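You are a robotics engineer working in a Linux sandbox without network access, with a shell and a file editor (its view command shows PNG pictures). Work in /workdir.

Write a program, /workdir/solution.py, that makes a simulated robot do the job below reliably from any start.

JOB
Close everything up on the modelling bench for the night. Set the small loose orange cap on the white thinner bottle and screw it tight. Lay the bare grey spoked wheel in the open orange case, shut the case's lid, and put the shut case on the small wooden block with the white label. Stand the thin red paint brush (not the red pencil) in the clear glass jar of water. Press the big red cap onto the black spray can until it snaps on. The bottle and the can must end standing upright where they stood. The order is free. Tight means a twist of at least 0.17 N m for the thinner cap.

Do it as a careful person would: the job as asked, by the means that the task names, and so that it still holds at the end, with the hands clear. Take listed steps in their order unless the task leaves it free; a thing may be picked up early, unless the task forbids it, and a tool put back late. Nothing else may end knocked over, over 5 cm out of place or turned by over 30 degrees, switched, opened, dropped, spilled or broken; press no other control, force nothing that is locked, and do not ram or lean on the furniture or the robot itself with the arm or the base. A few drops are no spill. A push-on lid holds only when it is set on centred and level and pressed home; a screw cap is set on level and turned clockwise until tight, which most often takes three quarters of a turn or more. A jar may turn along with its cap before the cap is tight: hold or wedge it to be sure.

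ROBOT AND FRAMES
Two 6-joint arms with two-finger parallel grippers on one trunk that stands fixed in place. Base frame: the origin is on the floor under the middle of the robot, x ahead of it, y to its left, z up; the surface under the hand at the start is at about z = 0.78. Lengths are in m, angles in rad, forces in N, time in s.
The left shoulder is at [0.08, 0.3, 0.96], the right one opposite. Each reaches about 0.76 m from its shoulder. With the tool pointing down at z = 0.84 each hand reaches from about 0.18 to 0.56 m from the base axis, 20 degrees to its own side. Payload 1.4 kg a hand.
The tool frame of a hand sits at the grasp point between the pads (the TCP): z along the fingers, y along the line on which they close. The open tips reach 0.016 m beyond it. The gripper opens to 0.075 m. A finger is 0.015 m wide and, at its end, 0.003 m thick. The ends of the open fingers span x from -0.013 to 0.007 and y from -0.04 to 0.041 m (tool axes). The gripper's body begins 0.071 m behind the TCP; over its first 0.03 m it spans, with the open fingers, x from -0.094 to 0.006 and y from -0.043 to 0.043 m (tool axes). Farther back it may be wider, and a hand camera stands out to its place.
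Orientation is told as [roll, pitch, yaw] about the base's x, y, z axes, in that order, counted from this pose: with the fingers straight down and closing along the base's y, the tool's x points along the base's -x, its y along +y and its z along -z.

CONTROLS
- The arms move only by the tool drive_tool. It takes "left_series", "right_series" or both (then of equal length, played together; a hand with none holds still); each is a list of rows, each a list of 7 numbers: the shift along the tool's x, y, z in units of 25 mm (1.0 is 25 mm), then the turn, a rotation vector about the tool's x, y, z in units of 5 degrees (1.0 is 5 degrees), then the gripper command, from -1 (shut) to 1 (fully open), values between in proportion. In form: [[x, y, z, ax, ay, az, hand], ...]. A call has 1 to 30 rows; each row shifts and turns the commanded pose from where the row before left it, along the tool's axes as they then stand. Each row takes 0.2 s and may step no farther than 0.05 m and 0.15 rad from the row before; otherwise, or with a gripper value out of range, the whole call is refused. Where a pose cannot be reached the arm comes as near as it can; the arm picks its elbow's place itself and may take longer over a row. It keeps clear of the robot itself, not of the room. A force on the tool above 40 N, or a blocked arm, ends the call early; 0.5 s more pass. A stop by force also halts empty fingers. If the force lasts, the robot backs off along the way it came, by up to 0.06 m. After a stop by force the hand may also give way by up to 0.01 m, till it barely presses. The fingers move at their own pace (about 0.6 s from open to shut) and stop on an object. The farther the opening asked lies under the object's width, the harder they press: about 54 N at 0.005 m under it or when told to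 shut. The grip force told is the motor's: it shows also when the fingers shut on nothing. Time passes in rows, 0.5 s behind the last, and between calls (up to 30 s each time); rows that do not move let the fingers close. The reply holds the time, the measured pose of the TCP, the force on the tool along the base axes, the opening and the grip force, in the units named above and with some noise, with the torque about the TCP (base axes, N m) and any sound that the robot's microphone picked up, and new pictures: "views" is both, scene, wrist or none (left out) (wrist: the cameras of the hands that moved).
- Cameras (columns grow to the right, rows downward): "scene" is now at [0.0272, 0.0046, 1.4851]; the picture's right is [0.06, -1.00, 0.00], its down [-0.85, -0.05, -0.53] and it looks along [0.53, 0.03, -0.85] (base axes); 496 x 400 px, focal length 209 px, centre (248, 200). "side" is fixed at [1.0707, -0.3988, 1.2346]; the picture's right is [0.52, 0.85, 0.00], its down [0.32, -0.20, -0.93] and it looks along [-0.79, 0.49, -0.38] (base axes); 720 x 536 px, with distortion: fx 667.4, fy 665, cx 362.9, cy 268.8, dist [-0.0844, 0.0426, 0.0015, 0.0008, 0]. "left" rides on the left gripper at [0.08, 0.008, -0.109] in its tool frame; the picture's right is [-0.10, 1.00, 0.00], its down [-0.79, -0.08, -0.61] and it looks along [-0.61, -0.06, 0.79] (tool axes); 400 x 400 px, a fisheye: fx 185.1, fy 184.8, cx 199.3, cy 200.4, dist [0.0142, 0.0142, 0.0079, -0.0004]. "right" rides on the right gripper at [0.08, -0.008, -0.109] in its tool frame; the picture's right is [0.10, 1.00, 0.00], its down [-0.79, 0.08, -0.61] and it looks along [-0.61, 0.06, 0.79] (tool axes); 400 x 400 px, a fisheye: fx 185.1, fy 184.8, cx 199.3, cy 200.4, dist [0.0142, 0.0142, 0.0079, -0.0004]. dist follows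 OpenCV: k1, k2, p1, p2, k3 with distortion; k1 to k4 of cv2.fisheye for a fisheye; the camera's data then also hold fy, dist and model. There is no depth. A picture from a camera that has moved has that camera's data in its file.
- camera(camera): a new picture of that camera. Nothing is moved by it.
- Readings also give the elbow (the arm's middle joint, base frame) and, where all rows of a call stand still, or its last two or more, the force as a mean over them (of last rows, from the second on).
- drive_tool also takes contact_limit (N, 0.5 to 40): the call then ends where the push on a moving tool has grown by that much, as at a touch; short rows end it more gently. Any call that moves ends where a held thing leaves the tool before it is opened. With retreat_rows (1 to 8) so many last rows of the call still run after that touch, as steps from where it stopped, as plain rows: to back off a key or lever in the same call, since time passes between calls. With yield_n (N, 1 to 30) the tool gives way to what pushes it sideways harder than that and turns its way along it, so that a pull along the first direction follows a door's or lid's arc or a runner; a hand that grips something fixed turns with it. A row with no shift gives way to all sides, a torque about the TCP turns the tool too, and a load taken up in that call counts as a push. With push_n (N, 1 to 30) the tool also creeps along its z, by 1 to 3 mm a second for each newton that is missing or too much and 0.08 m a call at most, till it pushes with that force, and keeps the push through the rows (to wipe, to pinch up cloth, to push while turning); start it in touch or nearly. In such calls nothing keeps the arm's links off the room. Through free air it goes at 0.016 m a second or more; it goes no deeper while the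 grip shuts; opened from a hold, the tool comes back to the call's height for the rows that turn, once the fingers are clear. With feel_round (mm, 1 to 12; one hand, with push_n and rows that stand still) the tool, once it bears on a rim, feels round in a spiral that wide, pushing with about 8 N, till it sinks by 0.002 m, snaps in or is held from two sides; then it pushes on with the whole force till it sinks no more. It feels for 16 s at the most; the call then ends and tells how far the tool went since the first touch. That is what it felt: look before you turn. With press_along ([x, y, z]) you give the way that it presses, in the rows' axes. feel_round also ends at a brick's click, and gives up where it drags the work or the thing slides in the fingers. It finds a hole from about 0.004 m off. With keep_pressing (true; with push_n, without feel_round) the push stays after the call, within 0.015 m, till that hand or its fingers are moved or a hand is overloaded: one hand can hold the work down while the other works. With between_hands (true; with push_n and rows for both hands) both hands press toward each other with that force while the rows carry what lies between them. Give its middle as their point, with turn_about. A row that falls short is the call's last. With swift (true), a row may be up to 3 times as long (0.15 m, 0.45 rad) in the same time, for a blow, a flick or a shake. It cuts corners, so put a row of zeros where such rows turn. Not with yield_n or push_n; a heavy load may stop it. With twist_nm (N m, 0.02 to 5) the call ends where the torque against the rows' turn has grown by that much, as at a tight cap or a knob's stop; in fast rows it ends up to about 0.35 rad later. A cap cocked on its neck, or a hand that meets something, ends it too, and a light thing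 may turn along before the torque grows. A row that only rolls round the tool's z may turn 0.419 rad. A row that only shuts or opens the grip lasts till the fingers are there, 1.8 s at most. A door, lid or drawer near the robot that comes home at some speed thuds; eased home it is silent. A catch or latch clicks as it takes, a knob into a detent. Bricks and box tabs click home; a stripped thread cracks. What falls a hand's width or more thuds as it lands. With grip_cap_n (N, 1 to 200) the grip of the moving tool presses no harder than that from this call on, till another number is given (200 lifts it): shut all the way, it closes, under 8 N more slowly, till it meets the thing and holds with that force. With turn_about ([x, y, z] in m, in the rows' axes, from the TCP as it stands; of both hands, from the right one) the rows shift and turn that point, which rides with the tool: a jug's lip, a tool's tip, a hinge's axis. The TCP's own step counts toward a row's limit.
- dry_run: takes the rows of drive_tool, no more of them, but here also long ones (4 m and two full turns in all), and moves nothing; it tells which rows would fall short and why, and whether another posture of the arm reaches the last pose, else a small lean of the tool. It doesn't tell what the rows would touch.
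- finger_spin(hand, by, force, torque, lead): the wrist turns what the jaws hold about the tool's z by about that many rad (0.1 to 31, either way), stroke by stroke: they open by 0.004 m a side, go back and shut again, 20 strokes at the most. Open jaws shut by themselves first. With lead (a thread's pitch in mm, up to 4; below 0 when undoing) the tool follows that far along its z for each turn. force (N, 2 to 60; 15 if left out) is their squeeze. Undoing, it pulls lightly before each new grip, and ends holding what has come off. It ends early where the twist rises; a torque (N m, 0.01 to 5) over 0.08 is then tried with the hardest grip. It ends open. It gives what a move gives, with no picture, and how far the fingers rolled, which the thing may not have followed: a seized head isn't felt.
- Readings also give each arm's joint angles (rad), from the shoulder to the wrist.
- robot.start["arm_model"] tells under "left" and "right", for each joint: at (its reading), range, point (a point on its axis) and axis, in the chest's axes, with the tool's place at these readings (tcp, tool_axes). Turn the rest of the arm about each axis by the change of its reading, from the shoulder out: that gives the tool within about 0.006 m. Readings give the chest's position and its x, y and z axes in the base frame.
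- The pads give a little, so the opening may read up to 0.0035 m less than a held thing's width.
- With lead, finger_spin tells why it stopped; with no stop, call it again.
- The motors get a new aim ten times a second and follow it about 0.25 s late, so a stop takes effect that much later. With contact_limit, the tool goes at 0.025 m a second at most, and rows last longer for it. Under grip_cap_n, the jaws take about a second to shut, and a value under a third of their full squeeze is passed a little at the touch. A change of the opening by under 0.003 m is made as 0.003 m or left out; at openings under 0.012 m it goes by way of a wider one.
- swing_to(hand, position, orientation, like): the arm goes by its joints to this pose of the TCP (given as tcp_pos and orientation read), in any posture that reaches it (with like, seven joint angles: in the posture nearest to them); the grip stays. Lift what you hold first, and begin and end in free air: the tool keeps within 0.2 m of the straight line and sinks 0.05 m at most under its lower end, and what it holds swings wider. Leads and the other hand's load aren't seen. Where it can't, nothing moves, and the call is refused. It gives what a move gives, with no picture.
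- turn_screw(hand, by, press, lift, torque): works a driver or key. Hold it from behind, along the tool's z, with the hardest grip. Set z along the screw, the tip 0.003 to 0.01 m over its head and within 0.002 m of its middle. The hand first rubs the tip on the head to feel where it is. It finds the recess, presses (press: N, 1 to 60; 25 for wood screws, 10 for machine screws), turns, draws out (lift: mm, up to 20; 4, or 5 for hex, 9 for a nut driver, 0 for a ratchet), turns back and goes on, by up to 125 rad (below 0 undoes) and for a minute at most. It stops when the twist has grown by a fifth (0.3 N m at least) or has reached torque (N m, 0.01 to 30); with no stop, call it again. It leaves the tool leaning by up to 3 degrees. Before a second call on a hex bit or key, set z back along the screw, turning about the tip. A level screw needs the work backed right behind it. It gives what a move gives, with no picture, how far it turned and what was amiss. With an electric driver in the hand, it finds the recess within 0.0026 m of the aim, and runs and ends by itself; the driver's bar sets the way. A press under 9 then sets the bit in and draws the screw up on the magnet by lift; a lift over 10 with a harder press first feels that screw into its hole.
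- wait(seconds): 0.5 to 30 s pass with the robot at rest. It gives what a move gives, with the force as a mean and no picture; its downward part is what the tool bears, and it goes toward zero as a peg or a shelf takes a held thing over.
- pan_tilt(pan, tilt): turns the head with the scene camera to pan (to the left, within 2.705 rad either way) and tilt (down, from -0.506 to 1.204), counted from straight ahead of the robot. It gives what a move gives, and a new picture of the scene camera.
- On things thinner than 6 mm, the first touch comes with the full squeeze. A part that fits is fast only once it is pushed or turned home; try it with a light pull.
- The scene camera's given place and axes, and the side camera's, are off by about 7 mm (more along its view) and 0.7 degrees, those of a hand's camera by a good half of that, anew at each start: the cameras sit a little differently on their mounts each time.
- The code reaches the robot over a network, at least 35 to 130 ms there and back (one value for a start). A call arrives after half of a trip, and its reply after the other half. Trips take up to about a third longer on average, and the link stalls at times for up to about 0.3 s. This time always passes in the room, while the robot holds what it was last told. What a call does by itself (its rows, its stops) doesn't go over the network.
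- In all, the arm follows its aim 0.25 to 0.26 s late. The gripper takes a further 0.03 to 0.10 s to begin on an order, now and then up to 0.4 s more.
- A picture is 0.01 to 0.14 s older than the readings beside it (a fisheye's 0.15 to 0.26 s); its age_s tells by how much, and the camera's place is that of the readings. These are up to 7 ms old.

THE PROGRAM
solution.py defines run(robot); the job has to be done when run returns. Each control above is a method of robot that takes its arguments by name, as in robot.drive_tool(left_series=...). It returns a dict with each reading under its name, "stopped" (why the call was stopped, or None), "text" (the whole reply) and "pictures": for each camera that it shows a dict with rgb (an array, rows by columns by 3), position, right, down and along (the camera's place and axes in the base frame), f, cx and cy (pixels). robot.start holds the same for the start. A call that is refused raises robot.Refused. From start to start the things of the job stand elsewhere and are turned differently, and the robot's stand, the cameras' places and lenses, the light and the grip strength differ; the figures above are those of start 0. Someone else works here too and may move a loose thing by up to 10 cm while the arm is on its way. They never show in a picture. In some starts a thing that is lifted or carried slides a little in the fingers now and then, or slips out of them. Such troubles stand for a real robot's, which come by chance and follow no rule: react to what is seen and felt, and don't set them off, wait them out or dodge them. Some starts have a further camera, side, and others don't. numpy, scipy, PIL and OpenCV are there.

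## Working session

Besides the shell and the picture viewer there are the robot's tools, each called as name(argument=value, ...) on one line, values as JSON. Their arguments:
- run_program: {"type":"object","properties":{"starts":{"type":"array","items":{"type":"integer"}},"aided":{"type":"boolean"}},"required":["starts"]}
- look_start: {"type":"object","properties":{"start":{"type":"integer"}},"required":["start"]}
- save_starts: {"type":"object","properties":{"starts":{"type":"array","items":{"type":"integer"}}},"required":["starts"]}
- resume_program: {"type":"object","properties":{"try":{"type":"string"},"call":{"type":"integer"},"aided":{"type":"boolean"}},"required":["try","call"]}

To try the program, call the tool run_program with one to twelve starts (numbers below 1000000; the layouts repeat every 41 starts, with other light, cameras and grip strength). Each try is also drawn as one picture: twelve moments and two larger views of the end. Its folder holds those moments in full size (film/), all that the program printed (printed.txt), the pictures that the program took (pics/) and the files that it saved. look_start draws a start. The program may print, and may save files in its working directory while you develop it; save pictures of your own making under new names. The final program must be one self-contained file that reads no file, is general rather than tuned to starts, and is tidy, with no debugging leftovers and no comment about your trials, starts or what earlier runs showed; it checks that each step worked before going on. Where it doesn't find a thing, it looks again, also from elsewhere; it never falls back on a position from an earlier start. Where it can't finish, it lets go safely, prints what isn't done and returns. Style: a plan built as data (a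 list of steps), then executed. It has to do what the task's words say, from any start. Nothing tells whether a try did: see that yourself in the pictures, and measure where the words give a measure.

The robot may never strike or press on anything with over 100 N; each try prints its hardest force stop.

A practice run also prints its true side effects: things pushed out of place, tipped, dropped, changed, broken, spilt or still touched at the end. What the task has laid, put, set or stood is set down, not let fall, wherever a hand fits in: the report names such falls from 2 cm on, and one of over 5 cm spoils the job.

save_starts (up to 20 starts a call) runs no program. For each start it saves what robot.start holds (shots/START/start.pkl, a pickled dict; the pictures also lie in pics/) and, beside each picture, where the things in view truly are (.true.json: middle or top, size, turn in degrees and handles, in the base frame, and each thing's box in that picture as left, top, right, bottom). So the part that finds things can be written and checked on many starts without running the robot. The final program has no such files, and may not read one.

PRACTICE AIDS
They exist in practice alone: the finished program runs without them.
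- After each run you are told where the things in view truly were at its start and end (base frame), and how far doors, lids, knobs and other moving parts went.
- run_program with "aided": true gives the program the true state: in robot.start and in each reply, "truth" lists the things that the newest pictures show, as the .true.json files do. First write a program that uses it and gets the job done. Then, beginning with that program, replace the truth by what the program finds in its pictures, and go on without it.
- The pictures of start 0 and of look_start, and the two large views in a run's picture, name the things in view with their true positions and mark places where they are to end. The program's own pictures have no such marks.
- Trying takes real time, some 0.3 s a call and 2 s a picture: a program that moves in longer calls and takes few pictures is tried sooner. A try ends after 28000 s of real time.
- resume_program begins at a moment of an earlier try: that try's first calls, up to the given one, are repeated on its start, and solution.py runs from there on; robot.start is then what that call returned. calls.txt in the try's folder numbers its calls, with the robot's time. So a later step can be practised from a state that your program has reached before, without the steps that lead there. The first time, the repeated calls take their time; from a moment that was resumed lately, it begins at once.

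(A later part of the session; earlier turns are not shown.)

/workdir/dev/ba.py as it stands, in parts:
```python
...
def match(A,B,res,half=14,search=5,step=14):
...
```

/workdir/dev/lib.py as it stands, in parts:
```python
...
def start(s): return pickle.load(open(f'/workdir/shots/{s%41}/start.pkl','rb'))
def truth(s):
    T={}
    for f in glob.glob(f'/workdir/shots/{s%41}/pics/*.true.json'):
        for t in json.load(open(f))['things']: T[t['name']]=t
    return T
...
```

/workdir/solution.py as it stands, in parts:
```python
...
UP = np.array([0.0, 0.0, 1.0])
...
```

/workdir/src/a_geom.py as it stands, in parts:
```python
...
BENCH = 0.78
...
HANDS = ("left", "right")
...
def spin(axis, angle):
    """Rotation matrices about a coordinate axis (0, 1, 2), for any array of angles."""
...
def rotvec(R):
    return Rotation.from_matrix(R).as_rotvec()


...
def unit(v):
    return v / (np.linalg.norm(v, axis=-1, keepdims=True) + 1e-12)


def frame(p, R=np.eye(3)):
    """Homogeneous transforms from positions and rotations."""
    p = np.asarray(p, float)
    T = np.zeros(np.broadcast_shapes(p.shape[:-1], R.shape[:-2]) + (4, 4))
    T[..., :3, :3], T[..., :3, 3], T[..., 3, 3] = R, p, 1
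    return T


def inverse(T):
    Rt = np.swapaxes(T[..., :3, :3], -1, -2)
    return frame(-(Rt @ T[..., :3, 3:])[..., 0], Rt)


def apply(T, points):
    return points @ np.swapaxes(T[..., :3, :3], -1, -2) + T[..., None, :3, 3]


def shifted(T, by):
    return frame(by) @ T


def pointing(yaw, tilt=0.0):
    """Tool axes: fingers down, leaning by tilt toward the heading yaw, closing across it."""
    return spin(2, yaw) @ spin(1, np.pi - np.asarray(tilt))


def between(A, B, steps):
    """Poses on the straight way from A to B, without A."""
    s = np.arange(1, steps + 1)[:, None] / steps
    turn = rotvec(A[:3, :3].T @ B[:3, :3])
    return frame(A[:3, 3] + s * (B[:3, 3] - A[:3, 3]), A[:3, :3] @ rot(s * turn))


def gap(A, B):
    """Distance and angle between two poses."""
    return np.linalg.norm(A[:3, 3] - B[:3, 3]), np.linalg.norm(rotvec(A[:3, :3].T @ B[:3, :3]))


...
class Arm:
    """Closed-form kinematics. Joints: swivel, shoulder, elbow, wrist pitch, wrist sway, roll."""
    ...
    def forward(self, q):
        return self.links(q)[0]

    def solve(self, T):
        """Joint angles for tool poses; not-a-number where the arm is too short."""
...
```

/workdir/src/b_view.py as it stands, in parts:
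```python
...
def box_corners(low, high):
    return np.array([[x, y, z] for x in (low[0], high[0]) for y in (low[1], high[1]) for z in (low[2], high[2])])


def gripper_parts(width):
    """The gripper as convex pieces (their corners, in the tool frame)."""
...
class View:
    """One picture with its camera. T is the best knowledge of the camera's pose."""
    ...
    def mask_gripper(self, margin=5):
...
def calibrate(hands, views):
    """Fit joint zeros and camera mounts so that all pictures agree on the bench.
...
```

View /workdir/start0/pics/000_scene.png

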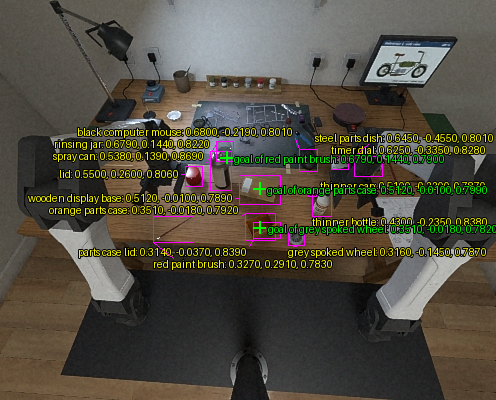

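View /workdir/start0/pics/000_side.png

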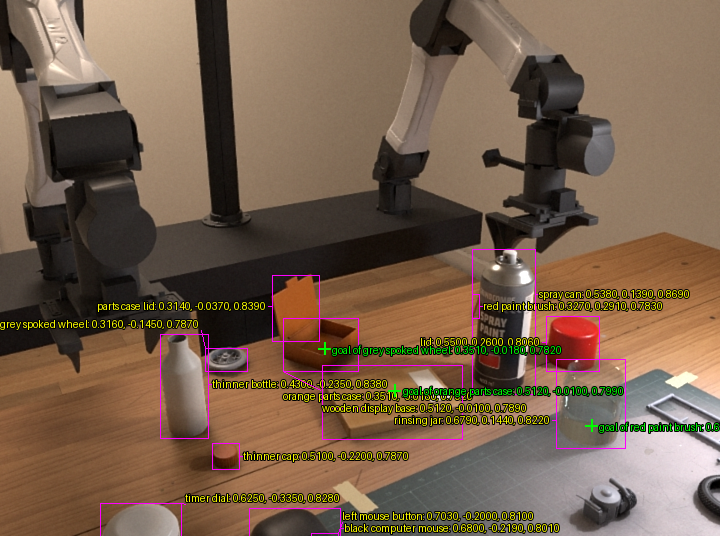

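```bash
cd /workdir && cat dev/t2.py dev/t7.py dev/kin.py && python3 -c "
import json
d=json.load(open('shots/0/pics/000_scene.true.json')) if False else None
import glob
f=sorted(glob.glob('shots/0/pics/*.true.json'));print(f)
d=json.load(open(f[2]))
for t in d['things']: print(t)
print([k for k in d])
"
```

```text
from lib import *
out={}
for s in (7,3,13):
    L=pickle.load(open(f'/workdir/runs/004_start{s}/log.pkl','rb'));st=start(s)
    hands=[FH(st,h) for h in HANDS];views=[]
    for l in L:
        if l['tag'] in('cal','scene'):
            for c,p in l['r']['pictures'].items():
                h=hands[HANDS.index(c)] if c in HANDS else None
                if h:h.read(l['r'])
                views.append(View(p,h))
    t=time.time();m,ag=calibrate(hands,views);print(s,'t',time.time()-t,'agree',ag,m[:3,3]*1e3,np.degrees(rotvec(m[:3,:3])))
    for h in hands:
        v=[v for v in views if v.hand is h][0]
        print(h.side,np.degrees(h.zero),h.base*1e3,'mount(tool)',v.on_tool[:3,:3]@h.mount[:3,3]*1e3,np.degrees(rotvec(h.mount[:3,:3])))
    out[s]=(hands,views)
    for v in views:
        if v.hand: v.mask_gripper()
pickle.dump(out,open('/tmp/cal.pkl','wb'))
from lib import *
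out=pickle.load(open('/tmp/cal.pkl','rb'));ims=[]
for s,(hands,views) in out.items():
    for h in hands:
        V=[v for v in views if v.hand is h];v=V[0]
        im=np.percentile([u.rgb for u in V],70,axis=0);im=(255*(im/255)**.6).astype(np.uint8);k=3 if len(ims)<2 else 3
        im=cv2.resize(im,None,fx=k,fy=k,interpolation=cv2.INTER_CUBIC)
        for part in gripper_parts(v.width)[2:]:
            o=cv2.convexHull(((v.project(apply(v.tool,with_midpoints(part)))+.5)*k-.5).round().astype(np.int32));cv2.polylines(im,[o],True,(0,255,0))
        ims.append(im[160*k:300*k,70*k:335*k])
tile(ims,2,'/workdir/view/b.png')
import numpy as np
from scipy.spatial.transform import Rotation as Rot
DOWN = np.diag([-1.0, 1.0, -1.0])
def rpy_to_R(o): return Rot.from_euler('xyz', o).as_matrix() @ DOWN
def R_to_rpy(R): return Rot.from_matrix(R @ DOWN).as_euler('xyz')
def rv(v): return Rot.from_rotvec(v).as_matrix()
def rlog(R): return Rot.from_matrix(R).as_rotvec()
import cv2
class Cam:
    def __init__(s,p):
        s.p=np.array(p['position'],float)
        R=np.array([p['right'],p['down'],p['along']],float).T
        u,_,vt=np.linalg.svd(R); s.R=u@vt
        s.f=p['f']; s.fy=p.get('fy',p['f']); s.cx=p['cx']; s.cy=p['cy']; s.model=p.get('model'); s.dist=p.get('dist')
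        s.rgb=p.get('rgb')
    def pix(s,Q):
        x,y,z=Q[...,0],Q[...,1],Q[...,2]
        if s.model=='fisheye':
            r=np.hypot(x,y)+1e-12; t=np.arctan2(r,z); t2=t*t; k=s.dist
            d=t*(1+t2*(k[0]+t2*(k[1]+t2*(k[2]+t2*k[3]))))/r
            return np.stack([s.f*x*d+s.cx,s.fy*y*d+s.cy],-1)
        z=np.maximum(z,1e-6); x=x/z;y=y/z
        if s.model=='radial':
            k1,k2,p1,p2,k3=s.dist; r2=x*x+y*y; g=1+r2*(k1+r2*(k2+r2*k3))
            x,y=x*g+2*p1*x*y+p2*(r2+2*x*x),y*g+p1*(r2+2*y*y)+2*p2*x*y
        return np.stack([s.f*x+s.cx,s.fy*y+s.cy],-1)
    def project(s,P): return s.pix((np.asarray(P)-s.p)@s.R)
    def ortho(s,x0,x1,y0,y1,res,z=0.78):
        X,Y=np.meshgrid(np.arange(x1,x0,-res),np.arange(y1,y0,-res),indexing='ij')
        uv=s.project(np.stack([X,Y,np.full_like(X,z)],-1)).astype(np.float32)
        return cv2.remap(s.rgb,uv[...,0],uv[...,1],cv2.INTER_CUBIC)
class Arm:
    def __init__(s,start,h):
        m=start['arm_model'][h]; k=[0,1,3,4,5,6]
        s.q0=np.array(m['at'])[k]; s.lim=np.array(m['range'])[k]
        s.pt=np.array(m['point'])[k]+start['chest position']; s.ax=np.array(m['axis'])[k]; s.ax/=np.linalg.norm(s.ax,axis=1)[:,None]
        s.tcp=np.array(m['tcp'])+start['chest position']; u,_,vt=np.linalg.svd(np.array(m['tool_axes']).T); s.R0=u@vt
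    def chain(s,q):
        R=np.eye(3);t=np.zeros(3);P=[];A=[]
        for p,a,d in zip(s.pt,s.ax,q-s.q0):
            P.append(R@p+t);A.append(R@a);E=rv(a*d);t=t+R@(p-E@p);R=R@E
        return R@s.tcp+t,R@s.R0,np.array(P),np.array(A)
['shots/0/pics/000_left.true.json', 'shots/0/pics/000_right.true.json', 'shots/0/pics/000_scene.true.json', 'shots/0/pics/000_side.true.json']
{'name': 'thinner bottle', 'centre': [0.43, -0.235, 0.838], 'size': [0.044, 0.044, 0.116], 'yaw': -108.0, 'tilt': 0, 'foot_top_z': [0.78, 0.896], 'box': [312, 192, 331, 216]}
{'name': 'grey spoked wheel', 'centre': [0.316, -0.145, 0.787], 'size': [0.056, 0.056, 0.015], 'yaw': 50.0, 'tilt': 0, 'foot_top_z': [0.78, 0.795], 'box': [288, 230, 304, 245]}
{'name': 'parts case', 'top': [0.351, -0.018, 0.782], 'size': [0.082, 0.058], 'yaw': 118.0}
{'name': 'parts case lid', 'centre': [0.314, -0.037, 0.839], 'moves': 'turns', 'axis': [0.46, -0.89, 0.0], 'pivot': [0.321, -0.034, 0.804], 'now': 100.0, 'shut_open': [0.0, 115.0], 'box': [253, 222, 280, 238]}
{'name': 'orange parts case', 'centre': [0.351, -0.018, 0.792], 'size': [0.09, 0.065, 0.024], 'yaw': 118.0, 'tilt': 0, 'foot_top_z': [0.78, 0.804], 'box': [245, 213, 275, 240]}
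{'name': 'wooden display base', 'centre': [0.512, -0.01, 0.789], 'size': [0.1, 0.14, 0.018], 'yaw': 168.0, 'tilt': 0, 'foot_top_z': [0.78, 0.797], 'box': [239, 175, 280, 204]}
{'name': 'red paint brush', 'centre': [0.327, 0.291, 0.783], 'size': [0.17, 0.004, 0.005], 'yaw': 131.0, 'tilt': 0, 'foot_top_z': [0.78, 0.785], 'box': [153, 216, 193, 242]}
{'name': 'rinsing jar', 'centre': [0.679, 0.144, 0.822], 'size': [0.066, 0.066, 0.078], 'yaw': -11.0, 'tilt': 0, 'foot_top_z': [0.783, 0.861], 'box': [216, 141, 233, 161]}
{'name': 'spray can', 'centre': [0.538, 0.139, 0.869], 'size': [0.066, 0.066, 0.179], 'yaw': 18.0, 'tilt': 0, 'foot_top_z': [0.78, 0.959], 'box': [210, 151, 231, 190]}
{'name': 'thinner cap', 'centre': [0.51, -0.22, 0.787], 'size': [0.026, 0.026, 0.014], 'yaw': -90.0, 'tilt': 0, 'foot_top_z': [0.78, 0.794], 'box': [308, 189, 316, 196]}
{'name': 'lid', 'centre': [0.55, 0.26, 0.806], 'size': [0.066, 0.066, 0.051], 'yaw': -90.0, 'tilt': 0, 'foot_top_z': [0.78, 0.831], 'box': [185, 166, 202, 186]}
{'name': 'timer dial', 'centre': [0.625, -0.335, 0.828], 'moves': 'turns', 'axis': [0.0, 0.0, -1.0], 'pivot': [0.625, -0.335, 0.819], 'now': 0.0, 'shut_open': [0.0, 355.0], 'box': [331, 158, 348, 169]}
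{'name': 'kitchen timer', 'centre': [0.625, -0.335, 0.797], 'size': [0.062, 0.062, 0.034], 'yaw': -90.0, 'tilt': 0, 'foot_top_z': [0.78, 0.814]}
{'name': 'steel parts dish', 'centre': [0.645, -0.455, 0.801], 'size': [0.11, 0.107, 0.042], 'yaw': -90.0, 'tilt': 0, 'foot_top_z': [0.78, 0.822], 'box': [354, 156, 382, 176]}
{'name': 'black computer mouse', 'centre': [0.68, -0.219, 0.801], 'size': [0.066, 0.112, 0.036], 'yaw': -87.0, 'tilt': 0, 'foot_top_z': [0.783, 0.819], 'box': [299, 149, 317, 171]}
{'name': 'left mouse button', 'centre': [0.703, -0.2, 0.81], 'moves': 'turns', 'axis': [-0.05, 1.0, 0.0], 'pivot': [0.686, -0.219, 0.816], 'now': -0.0, 'shut_open': [0.0, 2.0]}
['time_s', 'things']
```

```bash
cd /workdir/dev && cat > t8.py <<'EOF'
from lib import *
import matplotlib
EOF
python3 t8.py 2>&1 | tail -1
cat > t8.py <<'EOF'
from lib import *
for s in (7,3):
    L=pickle.load(open(f'/workdir/runs/004_start{s}/log.pkl','rb'))
    L=[l for l in L if 'aim' in l]
    for a,b in zip(L,L[1:]):
        h='right'
        d=np.degrees(b['aim'][h]-a['aim'][h])
        if np.abs(d).max()<1e-6: continue
        if s==3 and b['tag']!='step': continue
        if s==7 and b['tag'] in('up','step'): continue
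        print(b['tag'][:5].ljust(5),np.round(d,1 if b['tag']!='step' else 2),'lag',np.degrees(b['q'][h]-b['aim'][h]),'mv' ,np.degrees(b['q'][h]-a['q'][h]) if b['tag']=='step' else '')
EOF
python3 t8.py
```

```text
ModuleNotFoundError: No module named 'matplotlib'
rise  [ -0.1  -7.4 -11.4   9.8   0.   -0. ] lag [-0.11  0.46  0.62 -0.51 -0.03 -0.17] mv 
cal   [-31.1  -9.   13.6  -0.6  -0.6  -6.5] lag [ 0.37  0.85 -0.52 -0.05  0.22  0.17] mv 
cal   [27.8  1.2 -1.6 -2.6  0.1  2.8] lag [-0.06  0.13 -0.48  0.69 -0.23 -0.17] mv 
cal   [ -4.7 -10.3  11.9   6.3   0.5  55.3] lag [ 0.19  0.32 -0.07 -0.2  -0.25 -0.28] mv 
cal   [  42.5    3.4   -2.7   -9.     5.6 -107.9] lag [-0.32 -0.62  0.73  0.08 -0.38  0.18] mv 
cal   [-21.2   9.7 -15.9  -7.1 -18.5  26.7] lag [ 0.31 -0.8   0.89  0.03  0.52 -0.3 ] mv 
cal   [ -7.9   4.9  -4.9 -13.    7.3  21.4] lag [ 0.29 -0.76  1.03  0.01 -0.38 -0.13] mv 
cal   [ 5.3  5.4 -4.1 18.3 33.8 19.3] lag [-0.2  -0.55  0.39 -0.23 -0.31 -0.26] mv 
cal   [-10.5 -46.4  45.3 -13.9 -28.2 -11.2] lag [ 0.56  0.65 -1.04  0.37  0.68  0.68] mv 
cal   [ 24.6  25.  -15.2  20.2   0.    4.6] lag [-0.14 -0.34  0.34 -0.3  -0.09 -0.25] mv 
park  [-80.5  19.4 -28.6   3.4   0.1  -3.3] lag [ 0.02 -0.67  0.72 -0.45  0.32  0.24] mv 
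home  [ 55.9 -19.7  21.4 -13.2  -0.1  -1.3] lag [-0.31  0.86 -0.55  0.49 -0.29 -0.02] mv 
thinn [ 23.8  29.5  -5.4 -49.3  -0.   -0. ] lag [-0.24 -0.66  0.52  0.54 -0.15  0.02] mv 
thinn [  0.2 -19.5  69.8 -71.7  -0.   -0. ] lag [ 0.01  0.84 -0.34  0.12  0.09  0.25] mv 
orang [ 21.5 -32.1  86.5 -78.9   0.    0. ] lag [-0.19  0.88 -0.59  0.27  0.04  0.22] mv 
woode [-13.3  20.3  -5.4 -41.2  -0.   -0. ] lag [ 0.1  -1.03  1.09 -0.16  0.03  0.13] mv 
pre   [-46.9 -26.5  37.2  37.8  -1.5 -15.2] lag [ 0.18  0.74 -0.39 -0.34  0.43  0.18] mv 
pre   [  0.   -0.4  16.5 -16.1   0.    0. ] lag [ 0.17  0.75 -1.15  0.82  0.42  0.05] mv 
grip  [-2.  -3.6 13.7 -4.2  1.5 97.9] lag [ 0.25  0.45 -0.13  0.23 -0.22 -0.18] mv 
grip  [  2.5   6.3  -8.8   2.5  -0.  -42.5] lag [-0.18 -0.43  0.39 -0.11 -0.17  0.22] mv 
grip  [  4.7   2.5  -3.7   1.2  -0.  -40.3] lag [-0.26 -0.45  0.49 -0.27 -0.23  0.34] mv 
grip  [  4.7  -2.5   3.7  -1.2  -0.  -40.3] lag [-0.14  0.89 -0.46  0.24 -0.18  0.54] mv 
grip  [  2.5  -6.3   8.8  -2.5  -0.  -42.5] lag [-0.19  0.63 -0.19  0.17 -0.2   0.23] mv 
grip  [-2.5  6.3 -8.8  2.5  0.  42.5] lag [ 0.32 -0.73  0.63 -0.2  -0.1  -0.38] mv 
grip  [-4.7  2.5 -3.7  1.2  0.  40.3] lag [ 0.33 -0.22  0.01 -0.02 -0.06 -0.27] mv 
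grip  [-4.7 -2.5  3.7 -1.2  0.  40.3] lag [ 0.33  0.81 -0.46  0.3  -0.03 -0.18] mv 
grip  [-2.5 -6.3  8.8 -2.5  0.  42.5] lag [ 0.09  0.86 -0.54  0.5  -0.06 -0.5 ] mv 
step  [ 0.12  0.28  0.11 -0.45  0.31  0.15] lag [-0.12  0.33 -0.4   0.19 -0.14  0.13] mv [-0.04 -0.02  0.44 -0.52 -0.03 -0.04]
step  [-0.3  -0.08  0.01  0.55 -0.3   0.03] lag [ 0.12  0.39  0.15 -0.31  0.2   0.13] mv [-0.06 -0.02  0.56  0.04  0.04  0.04]
step  [-0.07 -0.26 -0.29  0.1   0.   -0.29] lag [ 0.1   0.64  0.46 -0.29  0.11  0.33] mv [-0.09 -0.    0.02  0.13 -0.09 -0.09]
step  [-0.02 -0.03  0.17 -0.3   0.43  0.45] lag [ 0.06  0.69  0.2   0.11 -0.19  0.05] mv [-0.06  0.01 -0.08  0.09  0.14  0.17]
step  [-0.66 -0.56 -0.06 -0.05 -0.37 -0.27] lag [0.32 0.97 0.18 0.17 0.2  0.28] mv [-0.4  -0.28 -0.09  0.01  0.02 -0.05]
step  [ 1.66  0.27 -0.07  0.85  0.15  0.15] lag [-0.46  0.66  0.02  0.15 -0.03  0.13] mv [ 0.88 -0.05 -0.23  0.83 -0.09  0.01]
step  [-0.9  -0.18  0.19 -0.66 -0.64 -0.46] lag [ 0.16  0.73 -0.15  0.14  0.38  0.33] mv [-0.29 -0.12  0.02 -0.67 -0.23 -0.27]
step  [ 0.15  0.24 -0.09 -0.    0.43  0.06] lag [ 0.06  0.46 -0.02  0.11  0.06  0.31] mv [ 0.05 -0.03  0.04 -0.04  0.12  0.05]
step  [ 0.23  0.63  0.14 -0.31  0.24  0.  ] lag [-0.18 -0.08 -0.09  0.26 -0.22 -0.09] mv [-0.    0.1   0.07 -0.15 -0.04 -0.4 ]
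step  [ 0.1  -0.67  0.2   0.27 -0.68  0.06] lag [-0.08  0.46 -0.03 -0.19  0.18  0.03] mv [ 0.19 -0.13  0.27 -0.18 -0.29  0.19]
step  [-0.28  0.46 -0.65 -0.37  0.5  -0.05] lag [-0.    0.07  0.58  0.23 -0.13 -0.  ] mv [-0.2   0.07 -0.04  0.04  0.19 -0.09]
step  [ 0.06  0.17 -0.23  0.47  0.35  0.06] lag [ 0.02 -0.13  0.83 -0.29 -0.26 -0.03] mv [ 0.09 -0.03  0.03 -0.05  0.22  0.03]
step  [-0.36 -0.    0.65  0.22 -0.54 -0.41] lag [ 0.23 -0.13  0.11  0.01  0.16  0.33] mv [-0.15 -0.01 -0.07  0.53 -0.12 -0.05]
step  [ 0.24 -0.41  0.18 -0.24 -0.44  0.1 ] lag [ 0.    0.31 -0.12  0.27  0.19  0.25] mv [ 0.01  0.03 -0.05  0.02 -0.42  0.01]
step  [ 0.34  0.39 -0.49 -0.07  0.71  0.57] lag [-0.11 -0.06  0.41  0.21 -0.3  -0.27] mv [ 0.23  0.01  0.05 -0.13  0.23  0.06]
step  [-0.   -0.15  0.19 -0.09  0.21 -0.93] lag [-0.04  0.11  0.14  0.1  -0.26  0.34] mv [ 0.07  0.03 -0.08 -0.2   0.26 -0.33]
step  [-0.35 -0.08 -0.46  0.2  -0.59  1.07] lag [ 0.13  0.11  0.39 -0.09  0.26 -0.1 ] mv [-0.17 -0.08 -0.21  0.01 -0.07  0.63]
step  [ 0.    0.22  0.91  0.02 -0.08 -0.82] lag [ 0.   -0.15 -0.15 -0.29  0.08  0.19] mv [-0.13 -0.04  0.36 -0.19 -0.26 -0.53]
step  [ 0.65 -0.27 -0.66 -0.08  0.24  0.81] lag [-0.28  0.1   0.44 -0.13 -0.16 -0.03] mv [ 0.36 -0.02 -0.07  0.08 -0.    0.59]
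step  [-0.59  0.04 -0.01  0.11 -0.29 -0.06] lag [ 0.11  0.03  0.45 -0.23  0.14  0.12] mv [-0.2  -0.02  0.    0.01  0.01  0.09]
step  [ 0.51 -0.53 -0.6   0.05  1.23 -0.57] lag [-0.18  0.67  0.63 -0.09 -0.17  0.17] mv [ 0.22  0.1  -0.43  0.19  0.92 -0.52]
step  [-0.95  0.73  0.56 -0.39 -1.    0.53] lag [ 0.27 -0.12  0.02  0.04  0.22 -0.05] mv [-0.5  -0.06 -0.05 -0.26 -0.6   0.31]
step  [ 0.29 -0.11  0.23 -0.12  0.01 -0.51] lag [ 0.08 -0.05 -0.05  0.02  0.26  0.33] mv [ 0.1  -0.03  0.16 -0.14  0.04 -0.13]
step  [ 0.14 -0.48 -0.32  0.79  0.09  0.31] lag [ 0.02  0.38  0.3  -0.33  0.11  0.04] mv [ 0.08 -0.06  0.04  0.45 -0.06  0.01]
```

```bash
cd /workdir && cat > src/c_things.py <<'EOF'


# ---------------------------------------------------------------- the things

class Round:
    """A convex turned shape, from its outline of (radius, height) in millimetres."""

    def __init__(self, *outline):
        self.outline = np.array(outline) / 1000
        angles = np.linspace(0, 2 * np.pi, 36, endpoint=False)
        self.points = np.array([(r * np.cos(a), r * np.sin(a), z) for r, z in self.outline for a in angles])

    def distance(self, p):
        r, z = np.hypot(p[..., 0], p[..., 1]), p[..., 2]
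        normals = unit(np.diff(self.outline, axis=0))[:, ::-1] * [1, -1]
        side = np.max([(r - a[0]) * n[0] + (z - a[1]) * n[1] for a, n in zip(self.outline, normals)], 0)
        return np.maximum(side, np.maximum(self.outline[0, 1] - z, z - self.outline[-1, 1]))


class Box:
    """A box from two corners in millimetres, placed by T."""

    def __init__(self, low, high, T=np.eye(4)):
        low, high = np.array(low) / 1000, np.array(high) / 1000
        self.half = (high - low) / 2
        self.T = T @ frame((low + high) / 2)
        self.points = apply(self.T, box_edges(self.half))

    def distance(self, p):
        d = np.abs((p - self.T[:3, 3]) @ self.T[:3, :3]) - self.half
        return np.linalg.norm(np.maximum(d, 0), axis=-1) + np.minimum(d.max(-1), 0)


def box_edges(half, spacing=0.012):
    corners = box_corners(-half, half)
    return np.concatenate([np.linspace(a, b, int(np.linalg.norm(a - b) / spacing) + 2)
                           for k, a in enumerate(corners) for b in corners[k + 1:] if (a != b).sum() == 1])


HINGE = np.array([0.0, 0.034, 0.024])


def lid_frame(angle):
    """The case's lid in the case's frame: the origin on the hinge, the free edge toward -y."""
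    return frame(HINGE, spin(0, -angle))


def case_parts(angle):
    lid = [Box((-45, -66.5, 0), (45, 0, 2.5), lid_frame(angle)), Box((-12, -73, 0), (12, -66, 2.5), lid_frame(angle))]
    return [Box((-45, -32.5, 0), (45, 32.5, 24))] + lid


class Thing:
    """A thing of the job. T is its pose, with the origin in the middle of its foot."""

    def __init__(self, name, parts):
        self.name, self.parts = name, parts
        self.T = None

    @property
    def place(self):
        return self.T[:3, 3]

    @property
    def points(self):
        return np.concatenate([part.points for part in self.parts])

    def distance(self, points):
        local = (points - self.place) @ self.T[:3, :3]
        return np.min([part.distance(local) for part in self.parts], 0)


def job_things():
    return {thing.name: thing for thing in (
        Thing("bottle", [Round((22, 0), (22, 85), (21.3, 88), (19, 93), (14.5, 99), (11, 103)), Round((10.5, 103), (10.5, 116))]),
        Thing("orange cap", [Round((13, 0), (13, 14))]),
        Thing("can", [Round((33, 0), (33, 147), (28.5, 155), (23.5, 162), (16.5, 167)), Round((8, 167), (8, 179))]),
        Thing("red cap", [Round((33, 0), (32.6, 46), (31.5, 49), (29, 51))]),
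        Thing("wheel", [Round((25, 0.5), (27.3, 3.5), (28, 7), (27.3, 10.5), (25, 13), (21, 14))]),
        Thing("case", case_parts(np.radians(100))),
        Thing("block", [Box((-50, -70, 0), (50, 70, 18))]),
        Thing("jar", [Round((33, 0), (33, 65), (30, 72)), Round((30, 72), (30, 78))]),
        Thing("brush", [Box((-85, -2, 0), (85, 2, 5))]))}
EOF
cat > src/d_hand.py <<'EOF'


# ---------------------------------------------------------------- the hands

OPEN = 0.075
PLAY = np.radians([0.22, 0.6, 0.5, 0.22, 0.22, 0.2])     # by which friction makes each joint trail


class Trouble(Exception):
    """A step did not go as planned."""


def gripper_points(width, spacing=0.006):
    """Points on the edges of the gripper, the fingers first."""
    points = []
    for part in gripper_parts(width)[2:]:
        for a, b in ((0, 4), (1, 5), (2, 6), (3, 7), (0, 2), (1, 3)):
            points.append(np.linspace(part[a], part[b], int(np.linalg.norm(part[a] - part[b]) / spacing / 1.5) + 2)[:-1])
    for part in gripper_parts(width)[:2]:
        points.append(box_edges((part[-1] - part[0]) / 2, 0.02) + part.mean(0))
    return np.unique(np.concatenate(points).round(5), axis=0)


class Hand:
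    """One arm with its gripper. Joint angles are as the robot reads them, poses are as they truly are."""

    def __init__(self, robot, side):
        self.robot, self.side = robot, side
        self.sign = 1 if side == "left" else -1
        self.arm = Arm(robot.start, side)
        self.zero, self.base, self.mount = np.zeros(6), np.zeros(3), np.eye(4)
        self.read(robot.start)
        self.rest = self.read_joints
        self.lead = np.zeros(6)
        self.opening = OPEN
        self.load, self.hold = None, None

    def read(self, reply):
        R = Rotation.from_euler("xyz", reply[self.side + "_orientation"]).as_matrix() @ pointing(0)
        self.read_pose = frame(reply[self.side + "_tcp_pos"], R)
        self.read_joints = self.arm.solve(self.read_pose)
        self.width = reply[self.side + "_width"]
        self.force = np.array(reply.get(self.side + "_mean force", reply[self.side + "_force"]))
        self.torque = np.array(reply[self.side + "_torque"])

    @property
    def pose(self):
        return self.pose_at(self.read_joints)

    def pose_at(self, q):
        return shifted(self.arm.forward(q + self.zero), self.base)

    def joints_for(self, T):
        return self.arm.solve(shifted(T, -self.base)) - self.zero

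    def slack(self, T):
        return self.arm.slack(self.joints_for(T))

    def body(self, q, width, load=None):
        """Balls (middles, radii) that fill the arm, the gripper and the points of a load."""
        T, links = self.arm.links(q + self.zero)
        s = np.linspace(0, 1, 6)[:, None]
        arm = [links[..., k, None, :] * (1 - s) + links[..., k + 1, None, :] * s for k in range(3)]
        camera = [(0.085, 0, -0.117), (0.05, 0, -0.125), (0.02, 0, -0.135)]
        tool = np.concatenate([camera, gripper_points(width)] + ([] if load is None else [load]))
        radii = np.r_[[0.042] * 18, 0.022, 0.014, 0.014, np.zeros(len(tool) - 3)]
        return np.concatenate(arm + [apply(T, tool)], -2) + self.base, radii

    def rows(self, path):
        """Rows that take the joints along a path, with the command ahead of them by their play."""
        aims = [self.read_joints + self.lead]
        for step, q in zip(np.diff([self.read_joints, *path], axis=0), path):
            self.lead = np.clip(self.lead + np.clip(4 * step, -PLAY, PLAY), -PLAY, PLAY)
            aims.append(q + self.lead)
        T = self.arm.forward(aims)
        D = inverse(T[:-1]) @ T[1:]
        return np.c_[D[:, :3, 3] / 0.025, rotvec(D[:, :3, :3]) / np.radians(5), np.full(len(D), 2 * self.opening / OPEN - 1)]

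    def paced(self, corners, stride=0.035):
        """A path through joint angles, cut into steps that one row can make."""
        path = [self.read_joints]
        for q in corners:
            T = self.arm.forward(np.linspace(path[-1], q, 11))
            need = max(max(d / stride, a / (3.2 * stride)) for d, a in map(gap, T, T[1:]))
            path += list(np.linspace(path[-1], q, int(10 * need) + 2)[1:])
        return np.array(path[1:])

    def straight(self, T, stride=0.012):
        """The path of the joints for a straight move of the tool."""
        distance, angle = gap(self.pose, T)
        path = self.joints_for(between(self.pose, T, int(max(distance, angle / 5) / stride) + 1))
        if self.arm.slack(path).min() < -0.005:
            raise Trouble("the %s arm does not reach there" % self.side)
        return path


class Rig:
    """The robot with what it knows of the bench."""

    def __init__(self, robot):
        self.robot = robot
        self.hands = [Hand(robot, side) for side in HANDS]
        self.things = job_things()
        self.head_mount = np.eye(4)

    def note(self, reply):
        for hand in self.hands:
            hand.read(reply)
            if hand.load:
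                hand.load.T = hand.pose @ hand.hold
        return reply

    def drive(self, paths, rest=0, **options):
        """Move hands along joint paths together. The reply tells whether something stopped them."""
        count = max(map(len, paths.values())) + rest
        paths = {hand: np.vstack([path] + [path[-1]] * (count - len(path))) for hand, path in paths.items()}
        series = {hand.side + "_series": hand.rows(path) for hand, path in paths.items()}
        views = options.pop("views", "none")
        for part in np.array_split(np.arange(count), -(-count // 30)):
            reply = self.note(self.robot.drive_tool(**{k: rows[part].tolist() for k, rows in series.items()}, **options,
                                                    views=views if part[-1] == count - 1 else "none"))
            if reply["stopped"] or any("out of reach" in key for key in reply):
                for hand in paths:
                    hand.lead = np.zeros(6)
                break
        return reply

    def slide(self, hand, T, stride=0.012, **options):
        return self.drive({hand: hand.straight(T, stride)}, **options)

    def settle(self, hand, T, within=0.0007, tries=5):
        """Nudge the tool until it stands where it should."""
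        for _ in range(tries):
            distance, angle = gap(hand.pose, T)
            if distance < within and angle < 12 * within:
                break
            self.slide(hand, T, rest=1)

    def grip(self, hand, opening, force=200, **options):
        hand.opening = float(np.clip(opening, 0, OPEN))
        return self.drive({hand: [hand.read_joints]}, rest=2, grip_cap_n=force, **options)

    # ------------------------------------------------------------ free ways

    def clearance(self, hand, q, width, load=None, ignore=(), floor=BENCH):
        """How far the arm keeps from the things, from the other arm and from a level, for each posture."""
        middles, radii = hand.body(q, width, load)
        room = middles[..., 2] - floor
        for thing in self.things.values():
            if thing.T is not None and thing not in ignore and thing is not hand.load:
                room = np.minimum(room, thing.distance(middles))
        other = self.hands[hand is self.hands[0]]
        T, links = other.arm.links(other.read_joints + other.zero)
        links = np.vstack([links, apply(T, np.array([[-0.03, 0, -0.08], [0.05, 0, -0.11], [0, 0, -0.03]]))])
        for a, b in zip(links, links[1:]):
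            s = np.clip((middles - a) @ (b - a) / np.dot(b - a, b - a), 0, 1)
            room = np.minimum(room, np.linalg.norm(middles - a - s[..., None] * (b - a), axis=-1) - 0.065)
        return (room - radii).min(-1)

    def route(self, hand, goal):
        """Corners of a free way in joint space, high over everything that is low."""
        load = apply(hand.hold, hand.load.points[::3]) if hand.load else None

        def room(q):
            return self.clearance(hand, q, hand.width, load, floor=BENCH + 0.05)

        here = hand.read_joints
        ends = room(np.array([here, goal]))

        def free(corners):
            stops = np.array([here, *corners])
            way = np.vstack([np.linspace(a, b, int(np.abs(b - a).max() / 0.06) + 3) for a, b in zip(stops, stops[1:])])
            tips = hand.pose_at(way)[:, :3, 3]
            need = np.min([end - 0.003 + 0.15 * np.linalg.norm(tips - tips[k], axis=1) for k, end in zip((0, -1), ends)], 0)
            need = np.minimum(need, 0.03)
            return all((room(way[k::4]) >= need[k::4]).all() for k in range(min(4, len(way))))

        def raised(q, by):
            lifted = q + [0, -by, -0.5 * by, 0.5 * by, 0, 0]
            return np.clip(lifted, hand.arm.limits[:, 0] + 0.1, hand.arm.limits[:, 1] - 0.1)

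        ways = [[goal]]
        for by in (0.1, 0.2, 0.35, 0.5, 0.7):
            ways += [[raised((here + goal) / 2, by), goal], [raised(here, by), raised(goal, by), goal]]
        chance = np.random.default_rng(0)
        for spread in np.linspace(0.1, 0.6, 120):
            ways.append([raised(q + chance.normal(0, spread / 2, 6), spread) for q in (here, goal)] + [goal])
        for corners in ways:
            if hand.arm.slack(np.array(corners)).min() > 0 and free(corners):
                return corners
        raise Trouble("no free way for the %s arm" % hand.side)

    def travel(self, hand, T, **options):
        reply = self.drive({hand: hand.paced(self.route(hand, hand.joints_for(T)))}, **options)
        if reply["stopped"]:
            raise Trouble("the %s arm was stopped: %s" % (hand.side, reply["stopped"]))
        return reply

    # ------------------------------------------------------------ looking

    def wrist_view(self, hand):
        return View(self.drive({hand: [hand.read_joints]}, rest=1, views="wrist")["pictures"][hand.side], hand)

    def head_view(self):
        view = View(self.note(self.robot.pan_tilt(pan=0.0, tilt=1.0))["pictures"]["scene"])
        view.T = view.told @ self.head_mount
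        return view

    def parking(self, hand):
        return frame([0.25, 0.58 * hand.sign, 1.02], pointing(hand.sign, 0.1))

    def survey(self):
        """Lift both hands, take pictures from many postures and calibrate the arms on them."""
        for height in (0.94, 1.03):
            paths = {}
            for hand in self.hands:
                poses = frame(np.r_[hand.pose[:2, 3], height], pointing(hand.read_joints[0], np.radians(np.arange(0, 60, 3))))
                paths[hand] = hand.paced([hand.joints_for(poses[np.argmax(hand.slack(poses) > 0.05)])])
            self.drive(paths)
        views = []
        for x, y, z, *angles in SURVEY:
            yaw, tilt, sway = np.radians(angles)
            reply = self.drive({h: h.paced([h.joints_for(frame([x, y * h.sign, z], pointing(yaw * h.sign, tilt) @ spin(0, sway * h.sign)))])
                                for h in self.hands}, rest=3, views="wrist")
            views += [View(reply["pictures"][hand.side], hand) for hand in self.hands]
        self.drive({hand: hand.paced([hand.joints_for(self.parking(hand))]) for hand in self.hands})
        views.append(self.head_view())
        self.head_mount, agreed = calibrate(self.hands, views)
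        for view in views[:-1]:
            view.mask_gripper()
        return views


# Postures of the left hand for the survey (x, y, z, yaw, tilt, sway); the right hand mirrors them.
SURVEY = [(0.36, 0.32, 1.02, 0, 8, 0), (0.30, 0.45, 1.02, 25, 5, 0), (0.30, 0.30, 1.02, 60, 0, 0),
          (0.30, 0.30, 1.03, 0, 30, 0), (0.45, 0.30, 1.03, 0, 20, -25), (0.50, 0.25, 1.05, -15, 35, 0),
          (0.42, 0.20, 1.04, -45, 25, 0), (0.33, 0.18, 1.02, -90, 0, -10), (0.27, 0.20, 1.00, -20, 0, 0)]
EOF
python3 - <<'EOF'
import sys; sys.path.insert(0,'/workdir/dev')
from lib import *
print(len(gripper_points(0.075)))
t=time.time(); gripper_points(0.07); print(time.time()-t)
import collections
for s in range(40):
    T=truth(s); b=T['thinner bottle']['centre']; c=T['spray can']['centre']
    print(s, 'bottle r R %.3f L %.3f'%(np.hypot(b[0]-.06,b[1]+.3),np.hypot(b[0]-.06,b[1]-.3)),'can %.3f'%np.hypot(c[0]-.06,c[1]-.3), 'brush',T['red paint brush']['yaw'],'case',T['orange parts case']['yaw'], T.get('parts case lid',{}).get('now'),'side' if 'side' in start(s)['pictures'] else '')
EOF
```

```text
292
0.0015935897827148438
0 bottle r R 0.376 L 0.650 can 0.504 brush 131.0 case 118.0 100.0 side
1 bottle r R 0.396 L 0.584 can 0.335 brush 107.0 case -145.0 100.0 side
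2 bottle r R 0.472 L 0.571 can 0.277 brush 87.0 case -2.0 100.0 side
3 bottle r R 0.437 L 0.612 can 0.434 brush -95.0 case 1.0 100.0 side
4 bottle r R 0.413 L 0.548 can 0.431 brush -97.0 case 135.0 100.0 side
5 bottle r R 0.296 L 0.559 can 0.420 brush 82.0 case 12.0 100.0 side
6 bottle r R 0.401 L 0.530 can 0.457 brush -164.0 case 88.0 100.0 side
7 bottle r R 0.467 L 0.593 can 0.437 brush 0.0 case -47.0 100.0 side
8 bottle r R 0.451 L 0.671 can 0.510 brush -49.0 case 125.0 100.0 side
9 bottle r R 0.415 L 0.465 can 0.435 brush -137.0 case 70.0 100.0 side
10 bottle r R 0.391 L 0.530 can 0.461 brush -166.0 case -46.0 100.0 side
11 bottle r R 0.440 L 0.642 can 0.439 brush -83.0 case -175.0 100.0 side
12 bottle r R 0.442 L 0.577 can 0.351 brush 114.0 case 164.0 100.0 side
13 bottle r R 0.457 L 0.615 can 0.431 brush -63.0 case 5.0 100.0 side
14 bottle r R 0.328 L 0.532 can 0.367 brush -83.0 case 75.0 100.0 side
15 bottle r R 0.387 L 0.524 can 0.347 brush 71.0 case 57.0 100.0 side
16 bottle r R 0.348 L 0.615 can 0.385 brush 142.0 case 16.0 100.0 side
17 bottle r R 0.392 L 0.588 can 0.407 brush -90.0 case 50.0 100.0 side
18 bottle r R 0.424 L 0.718 can 0.368 brush -110.0 case 154.0 100.0 side
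19 bottle r R 0.416 L 0.611 can 0.453 brush 59.0 case -83.0 100.0 side
20 bottle r R 0.418 L 0.626 can 0.451 brush 138.0 case 80.0 100.0 side
21 bottle r R 0.447 L 0.629 can 0.408 brush -157.0 case 150.0 100.0 side
22 bottle r R 0.325 L 0.642 can 0.433 brush 13.0 case 145.0 100.0 side
23 bottle r R 0.379 L 0.582 can 0.351 brush 90.0 case 100.0 100.0 side
24 bottle r R 0.328 L 0.524 can 0.413 brush 142.0 case 148.0 100.0 side
25 bottle r R 0.295 L 0.581 can 0.443 brush 100.0 case 20.0 100.0 side
26 bottle r R 0.331 L 0.656 can 0.331 brush -97.0 case 174.0 100.0 side
27 bottle r R 0.482 L 0.673 can 0.424 brush 135.0 case 10.0 100.0 side
28 bottle r R 0.449 L 0.654 can 0.435 brush 104.0 case -65.0 100.0 side
29 bottle r R 0.422 L 0.539 can 0.344 brush -6.0 case -67.0 100.0 side
30 bottle r R 0.420 L 0.553 can 0.408 brush 172.0 case -110.0 100.0 side
31 bottle r R 0.385 L 0.648 can 0.531 brush -62.0 case 76.0 100.0 side
32 bottle r R 0.341 L 0.638 can 0.357 brush -87.0 case 12.0 100.0 side
33 bottle r R 0.452 L 0.614 can 0.392 brush -98.0 case -75.0 100.0 side
34 bottle r R 0.392 L 0.550 can 0.445 brush 129.0 case 102.0 100.0 side
35 bottle r R 0.321 L 0.641 can 0.435 brush 76.0 case 74.0 100.0 side
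36 bottle r R 0.487 L 0.700 can 0.406 brush -119.0 case 27.0 100.0 side
37 bottle r R 0.406 L 0.571 can 0.454 brush 88.0 case 39.0 100.0 side
38 bottle r R 0.444 L 0.619 can 0.328 brush 125.0 case 14.0 100.0 side
39 bottle r R 0.444 L 0.637 can 0.409 brush 123.0 case 106.0 100.0 side
```

```bash
cd /workdir && cat > src/e_jobs.py <<'EOF'


# ---------------------------------------------------------------- choosing grasps

AROUND = np.radians(np.arange(0, 360, 10))


def grasps(points, yaws, tilts, depth):
    """Tool poses in a thing's frame that pinch it at one of the points, so far beyond the TCP."""
    return np.array([frame(p, pointing(yaw, np.radians(tilt))) @ frame([0.003, 0, -depth])
                     for p in points for yaw in yaws for tilt in tilts])


def tilt_of(T):
    return np.arccos(np.clip(-T[..., 2, 2], -1, 1))


def turned(T, angles):
    """A pose turned about its own z."""
    return T @ frame(np.zeros(3), spin(2, angles))


def column(poses, height):
    """Poses with the vertical way down to them."""
    return np.array([shifted(poses, UP * height * s) for s in (0, 0.15, 0.4, 0.7, 1)])


def reach_cost(hand, ways):
    slack = hand.slack(ways).min(0)
    return np.where(slack > 0.04, 4 * np.maximum(0.25 - slack, 0), np.inf)


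def room_cost(rig, hand, ways, width, ignore):
    room = rig.clearance(hand, hand.joints_for(ways), width, ignore=ignore, floor=BENCH - 0.02).min(0)
    return np.where(room > 0.002, 60 * np.maximum(0.02 - room, 0), np.inf)
EOF
mkdir -p dev/x && cat > dev/harness.py <<'EOF'


# ================================================================ DEV HARNESS
import pickle, time, os, re, sys
np.set_printoptions(precision=2, suppress=True, linewidth=200)
LOGF = None
def log(*a):
    print(*a, file=LOGF, flush=True)
class Proxy:
    def __init__(s, robot):
        global LOGF
        LOGF = open('log.txt', 'w')
        s.r = robot; s.start = robot.start; s.Refused = robot.Refused; s.n = 0; s.truth = {}; s.t0 = time.time(); s.last = robot.start
        s.note(robot.start); s.pk = open('calls.pkl', 'wb'); s.tag = ''
        pickle.dump(('start', {}, robot.start, ''), s.pk)
    def note(s, r):
        for t in r.get('truth', []) or []: s.truth[t['name']] = t
    def __getattr__(s, name):
        f = getattr(s.r, name)
        def call(**k):
            s.n += 1
            r = f(**k); s.note(r)
            if 'left_force' in r: s.last = r
            hs = [h for h in HANDS if h + '_series' in k or k.get('hand') == h]
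            o = {a: b for a, b in k.items() if not a.endswith('_series') and b != 'none'}
            txt = ' '.join('%s n%d p%s F%s M%s w%.1f g%.0f' % (h[0], len(k.get(h + '_series', [])), np.round(np.array(r[h + '_tcp_pos']) * 1e3, 1), np.round(r.get(h + '_mean force', r[h + '_force']), 0), np.array(r[h + '_torque']), r[h + '_width'] * 1e3, r[h + '_finger_force']) for h in hs)
            extra = {a: b for a, b in r.items() if not re.match(r'(left|right)_(tcp_pos|orientation|force|mean force|torque|width|finger_force|joint angles|elbow)$', a) and a not in ('t', 'stopped', 'text', 'pictures', 'truth', 'chest position', 'chest axes', 'head pan, tilt')}
            log('  #%d t%.1f %s' % (s.n, r.get('t', 0), name if name != 'drive_tool' else ''), txt, o or '', 'STOP ' + str(r['stopped']) if r.get('stopped') else '', extra or '', list(r.get('pictures', {})) or '')
            pickle.dump((name, k, r, s.tag), s.pk); s.pk.flush()
            return r
        return call
NAMES = {'bottle': 'thinner bottle', 'orange cap': 'thinner cap', 'can': 'spray can', 'red cap': 'lid', 'wheel': 'grey spoked wheel', 'case': 'orange parts case', 'block': 'wooden display base', 'jar': 'rinsing jar', 'brush': 'red paint brush'}
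def true_pose(robot, name):
    t = robot.truth[NAMES[name]]
    return frame([t['centre'][0], t['centre'][1], t['foot_top_z'][0]], spin(2, np.radians(t['yaw'])))
def tell(robot, *names):
    for n in names:
        t = robot.truth.get(NAMES.get(n, n), {})
        log('    TRUTH', n, {k: v for k, v in t.items() if k in ('centre', 'yaw', 'tilt', 'foot_top_z', 'now')})
def start_number():
    return int(re.search(r'start(\d+)', os.getcwd()).group(1))
def aided_rig(robot):
    robot = Proxy(robot); s = start_number(); f = f'/workdir/dev/x/cal{s}.pkl'
    resumed = robot.start.get('t', 0) > 0
    now = robot.start
    if resumed:
        robot.start = pickle.load(open(f'/workdir/shots/{s % 41}/start.pkl', 'rb'))
    rig = Rig(robot)
    if resumed:
        c = pickle.load(open(f, 'rb')); rig.head_mount = c['head']
        for h in rig.hands: h.zero, h.base, h.mount = c[h.side]
        for k, v in c['truth'].items(): robot.truth.setdefault(k, v)
        r = robot.wait(seconds=0.5); rig.note(r)
        for h in rig.hands: h.opening = OPEN if r[h.side + '_finger_force'] < 3 else 0
    else:
        robot.tag = 'survey'; rig.survey(); robot.tag = ''
        pickle.dump(dict({h.side: (h.zero, h.base, h.mount) for h in rig.hands}, head=rig.head_mount, truth=robot.truth), open(f, 'wb'))
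    for n, t in rig.things.items(): t.T = true_pose(robot, n)
    return robot, rig
def snap(robot, rig, hand, tag, *names, side=True):
    robot.tag = tag
    v = rig.wrist_view(hand) if hand else None
    if side and 'side' in robot.start['pictures']: robot.camera(camera='side')
    robot.tag = ''
    log('==', tag); tell(robot, *names)
    return v
def carry_plan(rig, thing, G, gcost, goals, width, lift, drop, ignore=(), goal_cost=0, hands=None, release=None):
    best = (np.inf,)
    for hand in hands or rig.hands:
        picks = column(thing.T @ G, lift)
        first = gcost + reach_cost(hand, picks)
        ok = np.isfinite(first)
        if not ok.any(): continue
        first[ok] += room_cost(rig, hand, picks[:, ok], width, (thing,))
        places = column(goals[:, None] @ G, drop)
        total = first + reach_cost(hand, places) + np.reshape(goal_cost, (-1, 1))
        order = np.argsort(total, axis=None)
        for k in range(0, min(len(order), 600), 40):
            m, n = np.unravel_index(order[k:k + 40], total.shape)
            keep = total[m, n] < best[0]
            if not keep.any(): break
            m, n = m[keep], n[keep]
            cost = total[m, n] + room_cost(rig, hand, places[:, m, n], release or width, (thing,) + tuple(ignore))
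            j = np.argmin(cost)
            if cost[j] < best[0]: best = (cost[j], hand, G[n[j]], goals[m[j]])
    if len(best) == 1: raise Trouble('no grasp for ' + thing.name)
    log('plan', thing.name, 'cost %.2f' % best[0], best[1].side, 'tilt %.0f' % np.degrees(tilt_of(best[2])), 'q pick', np.degrees(best[1].joints_for(thing.T @ best[2])).round(), 'q place', np.degrees(best[1].joints_for(best[3] @ best[2])).round())
    return best[1:]
def aided_pick(robot, rig, hand, thing, G, width, lift=0.09, force=200):
    other = rig.hands[hand is rig.hands[0]]
    if gap(other.pose, rig.parking(other))[0] > 0.05: rig.travel(other, rig.parking(other))
    hand.opening = width
    rig.travel(hand, shifted(thing.T @ G, UP * lift), rest=1)
    snap(robot, rig, hand, 'hover ' + thing.name, thing.name, side=False)
    thing.T = true_pose(robot, thing.name) if np.linalg.norm(true_pose(robot, thing.name)[:3, 3] - thing.place) > 0.003 else thing.T
    P = thing.T @ G
    rig.slide(hand, shifted(P, UP * 0.03)); rig.settle(hand, shifted(P, UP * 0.03), 0.001)
    rig.slide(hand, P, 0.006, contact_limit=15); rig.settle(hand, P)
    snap(robot, rig, hand, 'around ' + thing.name, thing.name)
    rig.grip(hand, 0, force)
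    snap(robot, rig, hand, 'gripped ' + thing.name, thing.name)
    hand.hold = inverse(hand.pose) @ true_pose(robot, thing.name); hand.load = thing
    log('hold', hand.hold[:3, 3] * 1e3, 'planned', inverse(G)[:3, 3] * 1e3)
    rig.slide(hand, shifted(P, UP * lift))
EOF
cat > dev/exp3.py <<'EOF'
def run(robot):
    robot, rig = aided_rig(robot); th = rig.things
    cap, bottle = th['orange cap'], th['bottle']
    G = grasps([(0, 0, 0.009)], AROUND, [0, 10, 20, 30], 0.010)
    goals = turned(shifted(bottle.T, UP * 0.112), AROUND)
    hand = rig.hands[1]
    # stroke of 60 deg must be in reach
    sl = hand.slack(turned(goals[:, None], np.radians([0, -30, -60]))[:, :, None] @ G).min(1)
    best = None
    for tilt in (0, 10, 20, 30):
        k = np.isclose(np.degrees(tilt_of(G)), tilt, atol=1)
        if (sl[:, k] > 0.08).any(): break
    G = G[k]; g0 = G[0]
    places = goals @ g0; ok = hand.slack(turned(goals[:, None], np.radians([0, -30, -60])) @ g0).min(1)
    ok = np.minimum(ok, hand.slack(shifted(places, UP * 0.03)))
    place = places[np.argmax(ok)]
    hand, G, _ = carry_plan(rig, cap, G, 0, goals, 0.05, 0.09, 0.03, (bottle,), hands=[hand])
    aided_pick(robot, rig, hand, cap, G, 0.05)
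    hand.hold = hand.hold @ frame([0, 0, 0], (hand.hold[:3, :3].T @ inverse(g0)[:3, :3]))
    goal = goals[np.argmax(ok)]
    P = goal @ inverse(hand.hold)
    rig.travel(hand, shifted(P, UP * 0.03)); rig.settle(hand, shifted(P, UP * 0.03), 0.001)
    snap(robot, rig, hand, 'over bottle', 'orange cap', 'bottle')
    rig.slide(hand, shifted(P, UP * 0.008), 0.005); rig.settle(hand, shifted(P, UP * 0.008), 0.0005)
    snap(robot, rig, hand, 'near bottle', 'orange cap', 'bottle')
    for k in range(8):
        r = rig.slide(hand, shifted(P, UP * (0.005 - 0.003 * k)), 0.002, contact_limit=12, rest=2)
        snap(robot, rig, None, 'down', 'orange cap', 'bottle')
        if r['stopped'] or hand.force[2] > 12: break
    snap(robot, rig, hand, 'on bottle', 'orange cap', 'bottle')
    log(r['text']); log(robot.truth)
EOF
cat > dev/build.sh <<'EOF'
#!/bin/bash
# build.sh [exp file]: with an experiment, the harness and it are appended
cd /workdir
if [ -n "$1" ]; then cat src/[a-e]_*.py dev/harness.py dev/$1 > solution.py; else cat src/[a-z]_*.py > solution.py; fi
python3 -c "import ast;ast.parse(open('/workdir/solution.py').read())"
EOF
chmod +x dev/build.sh; dev/build.sh exp3.py
```

```text
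(no output)
```

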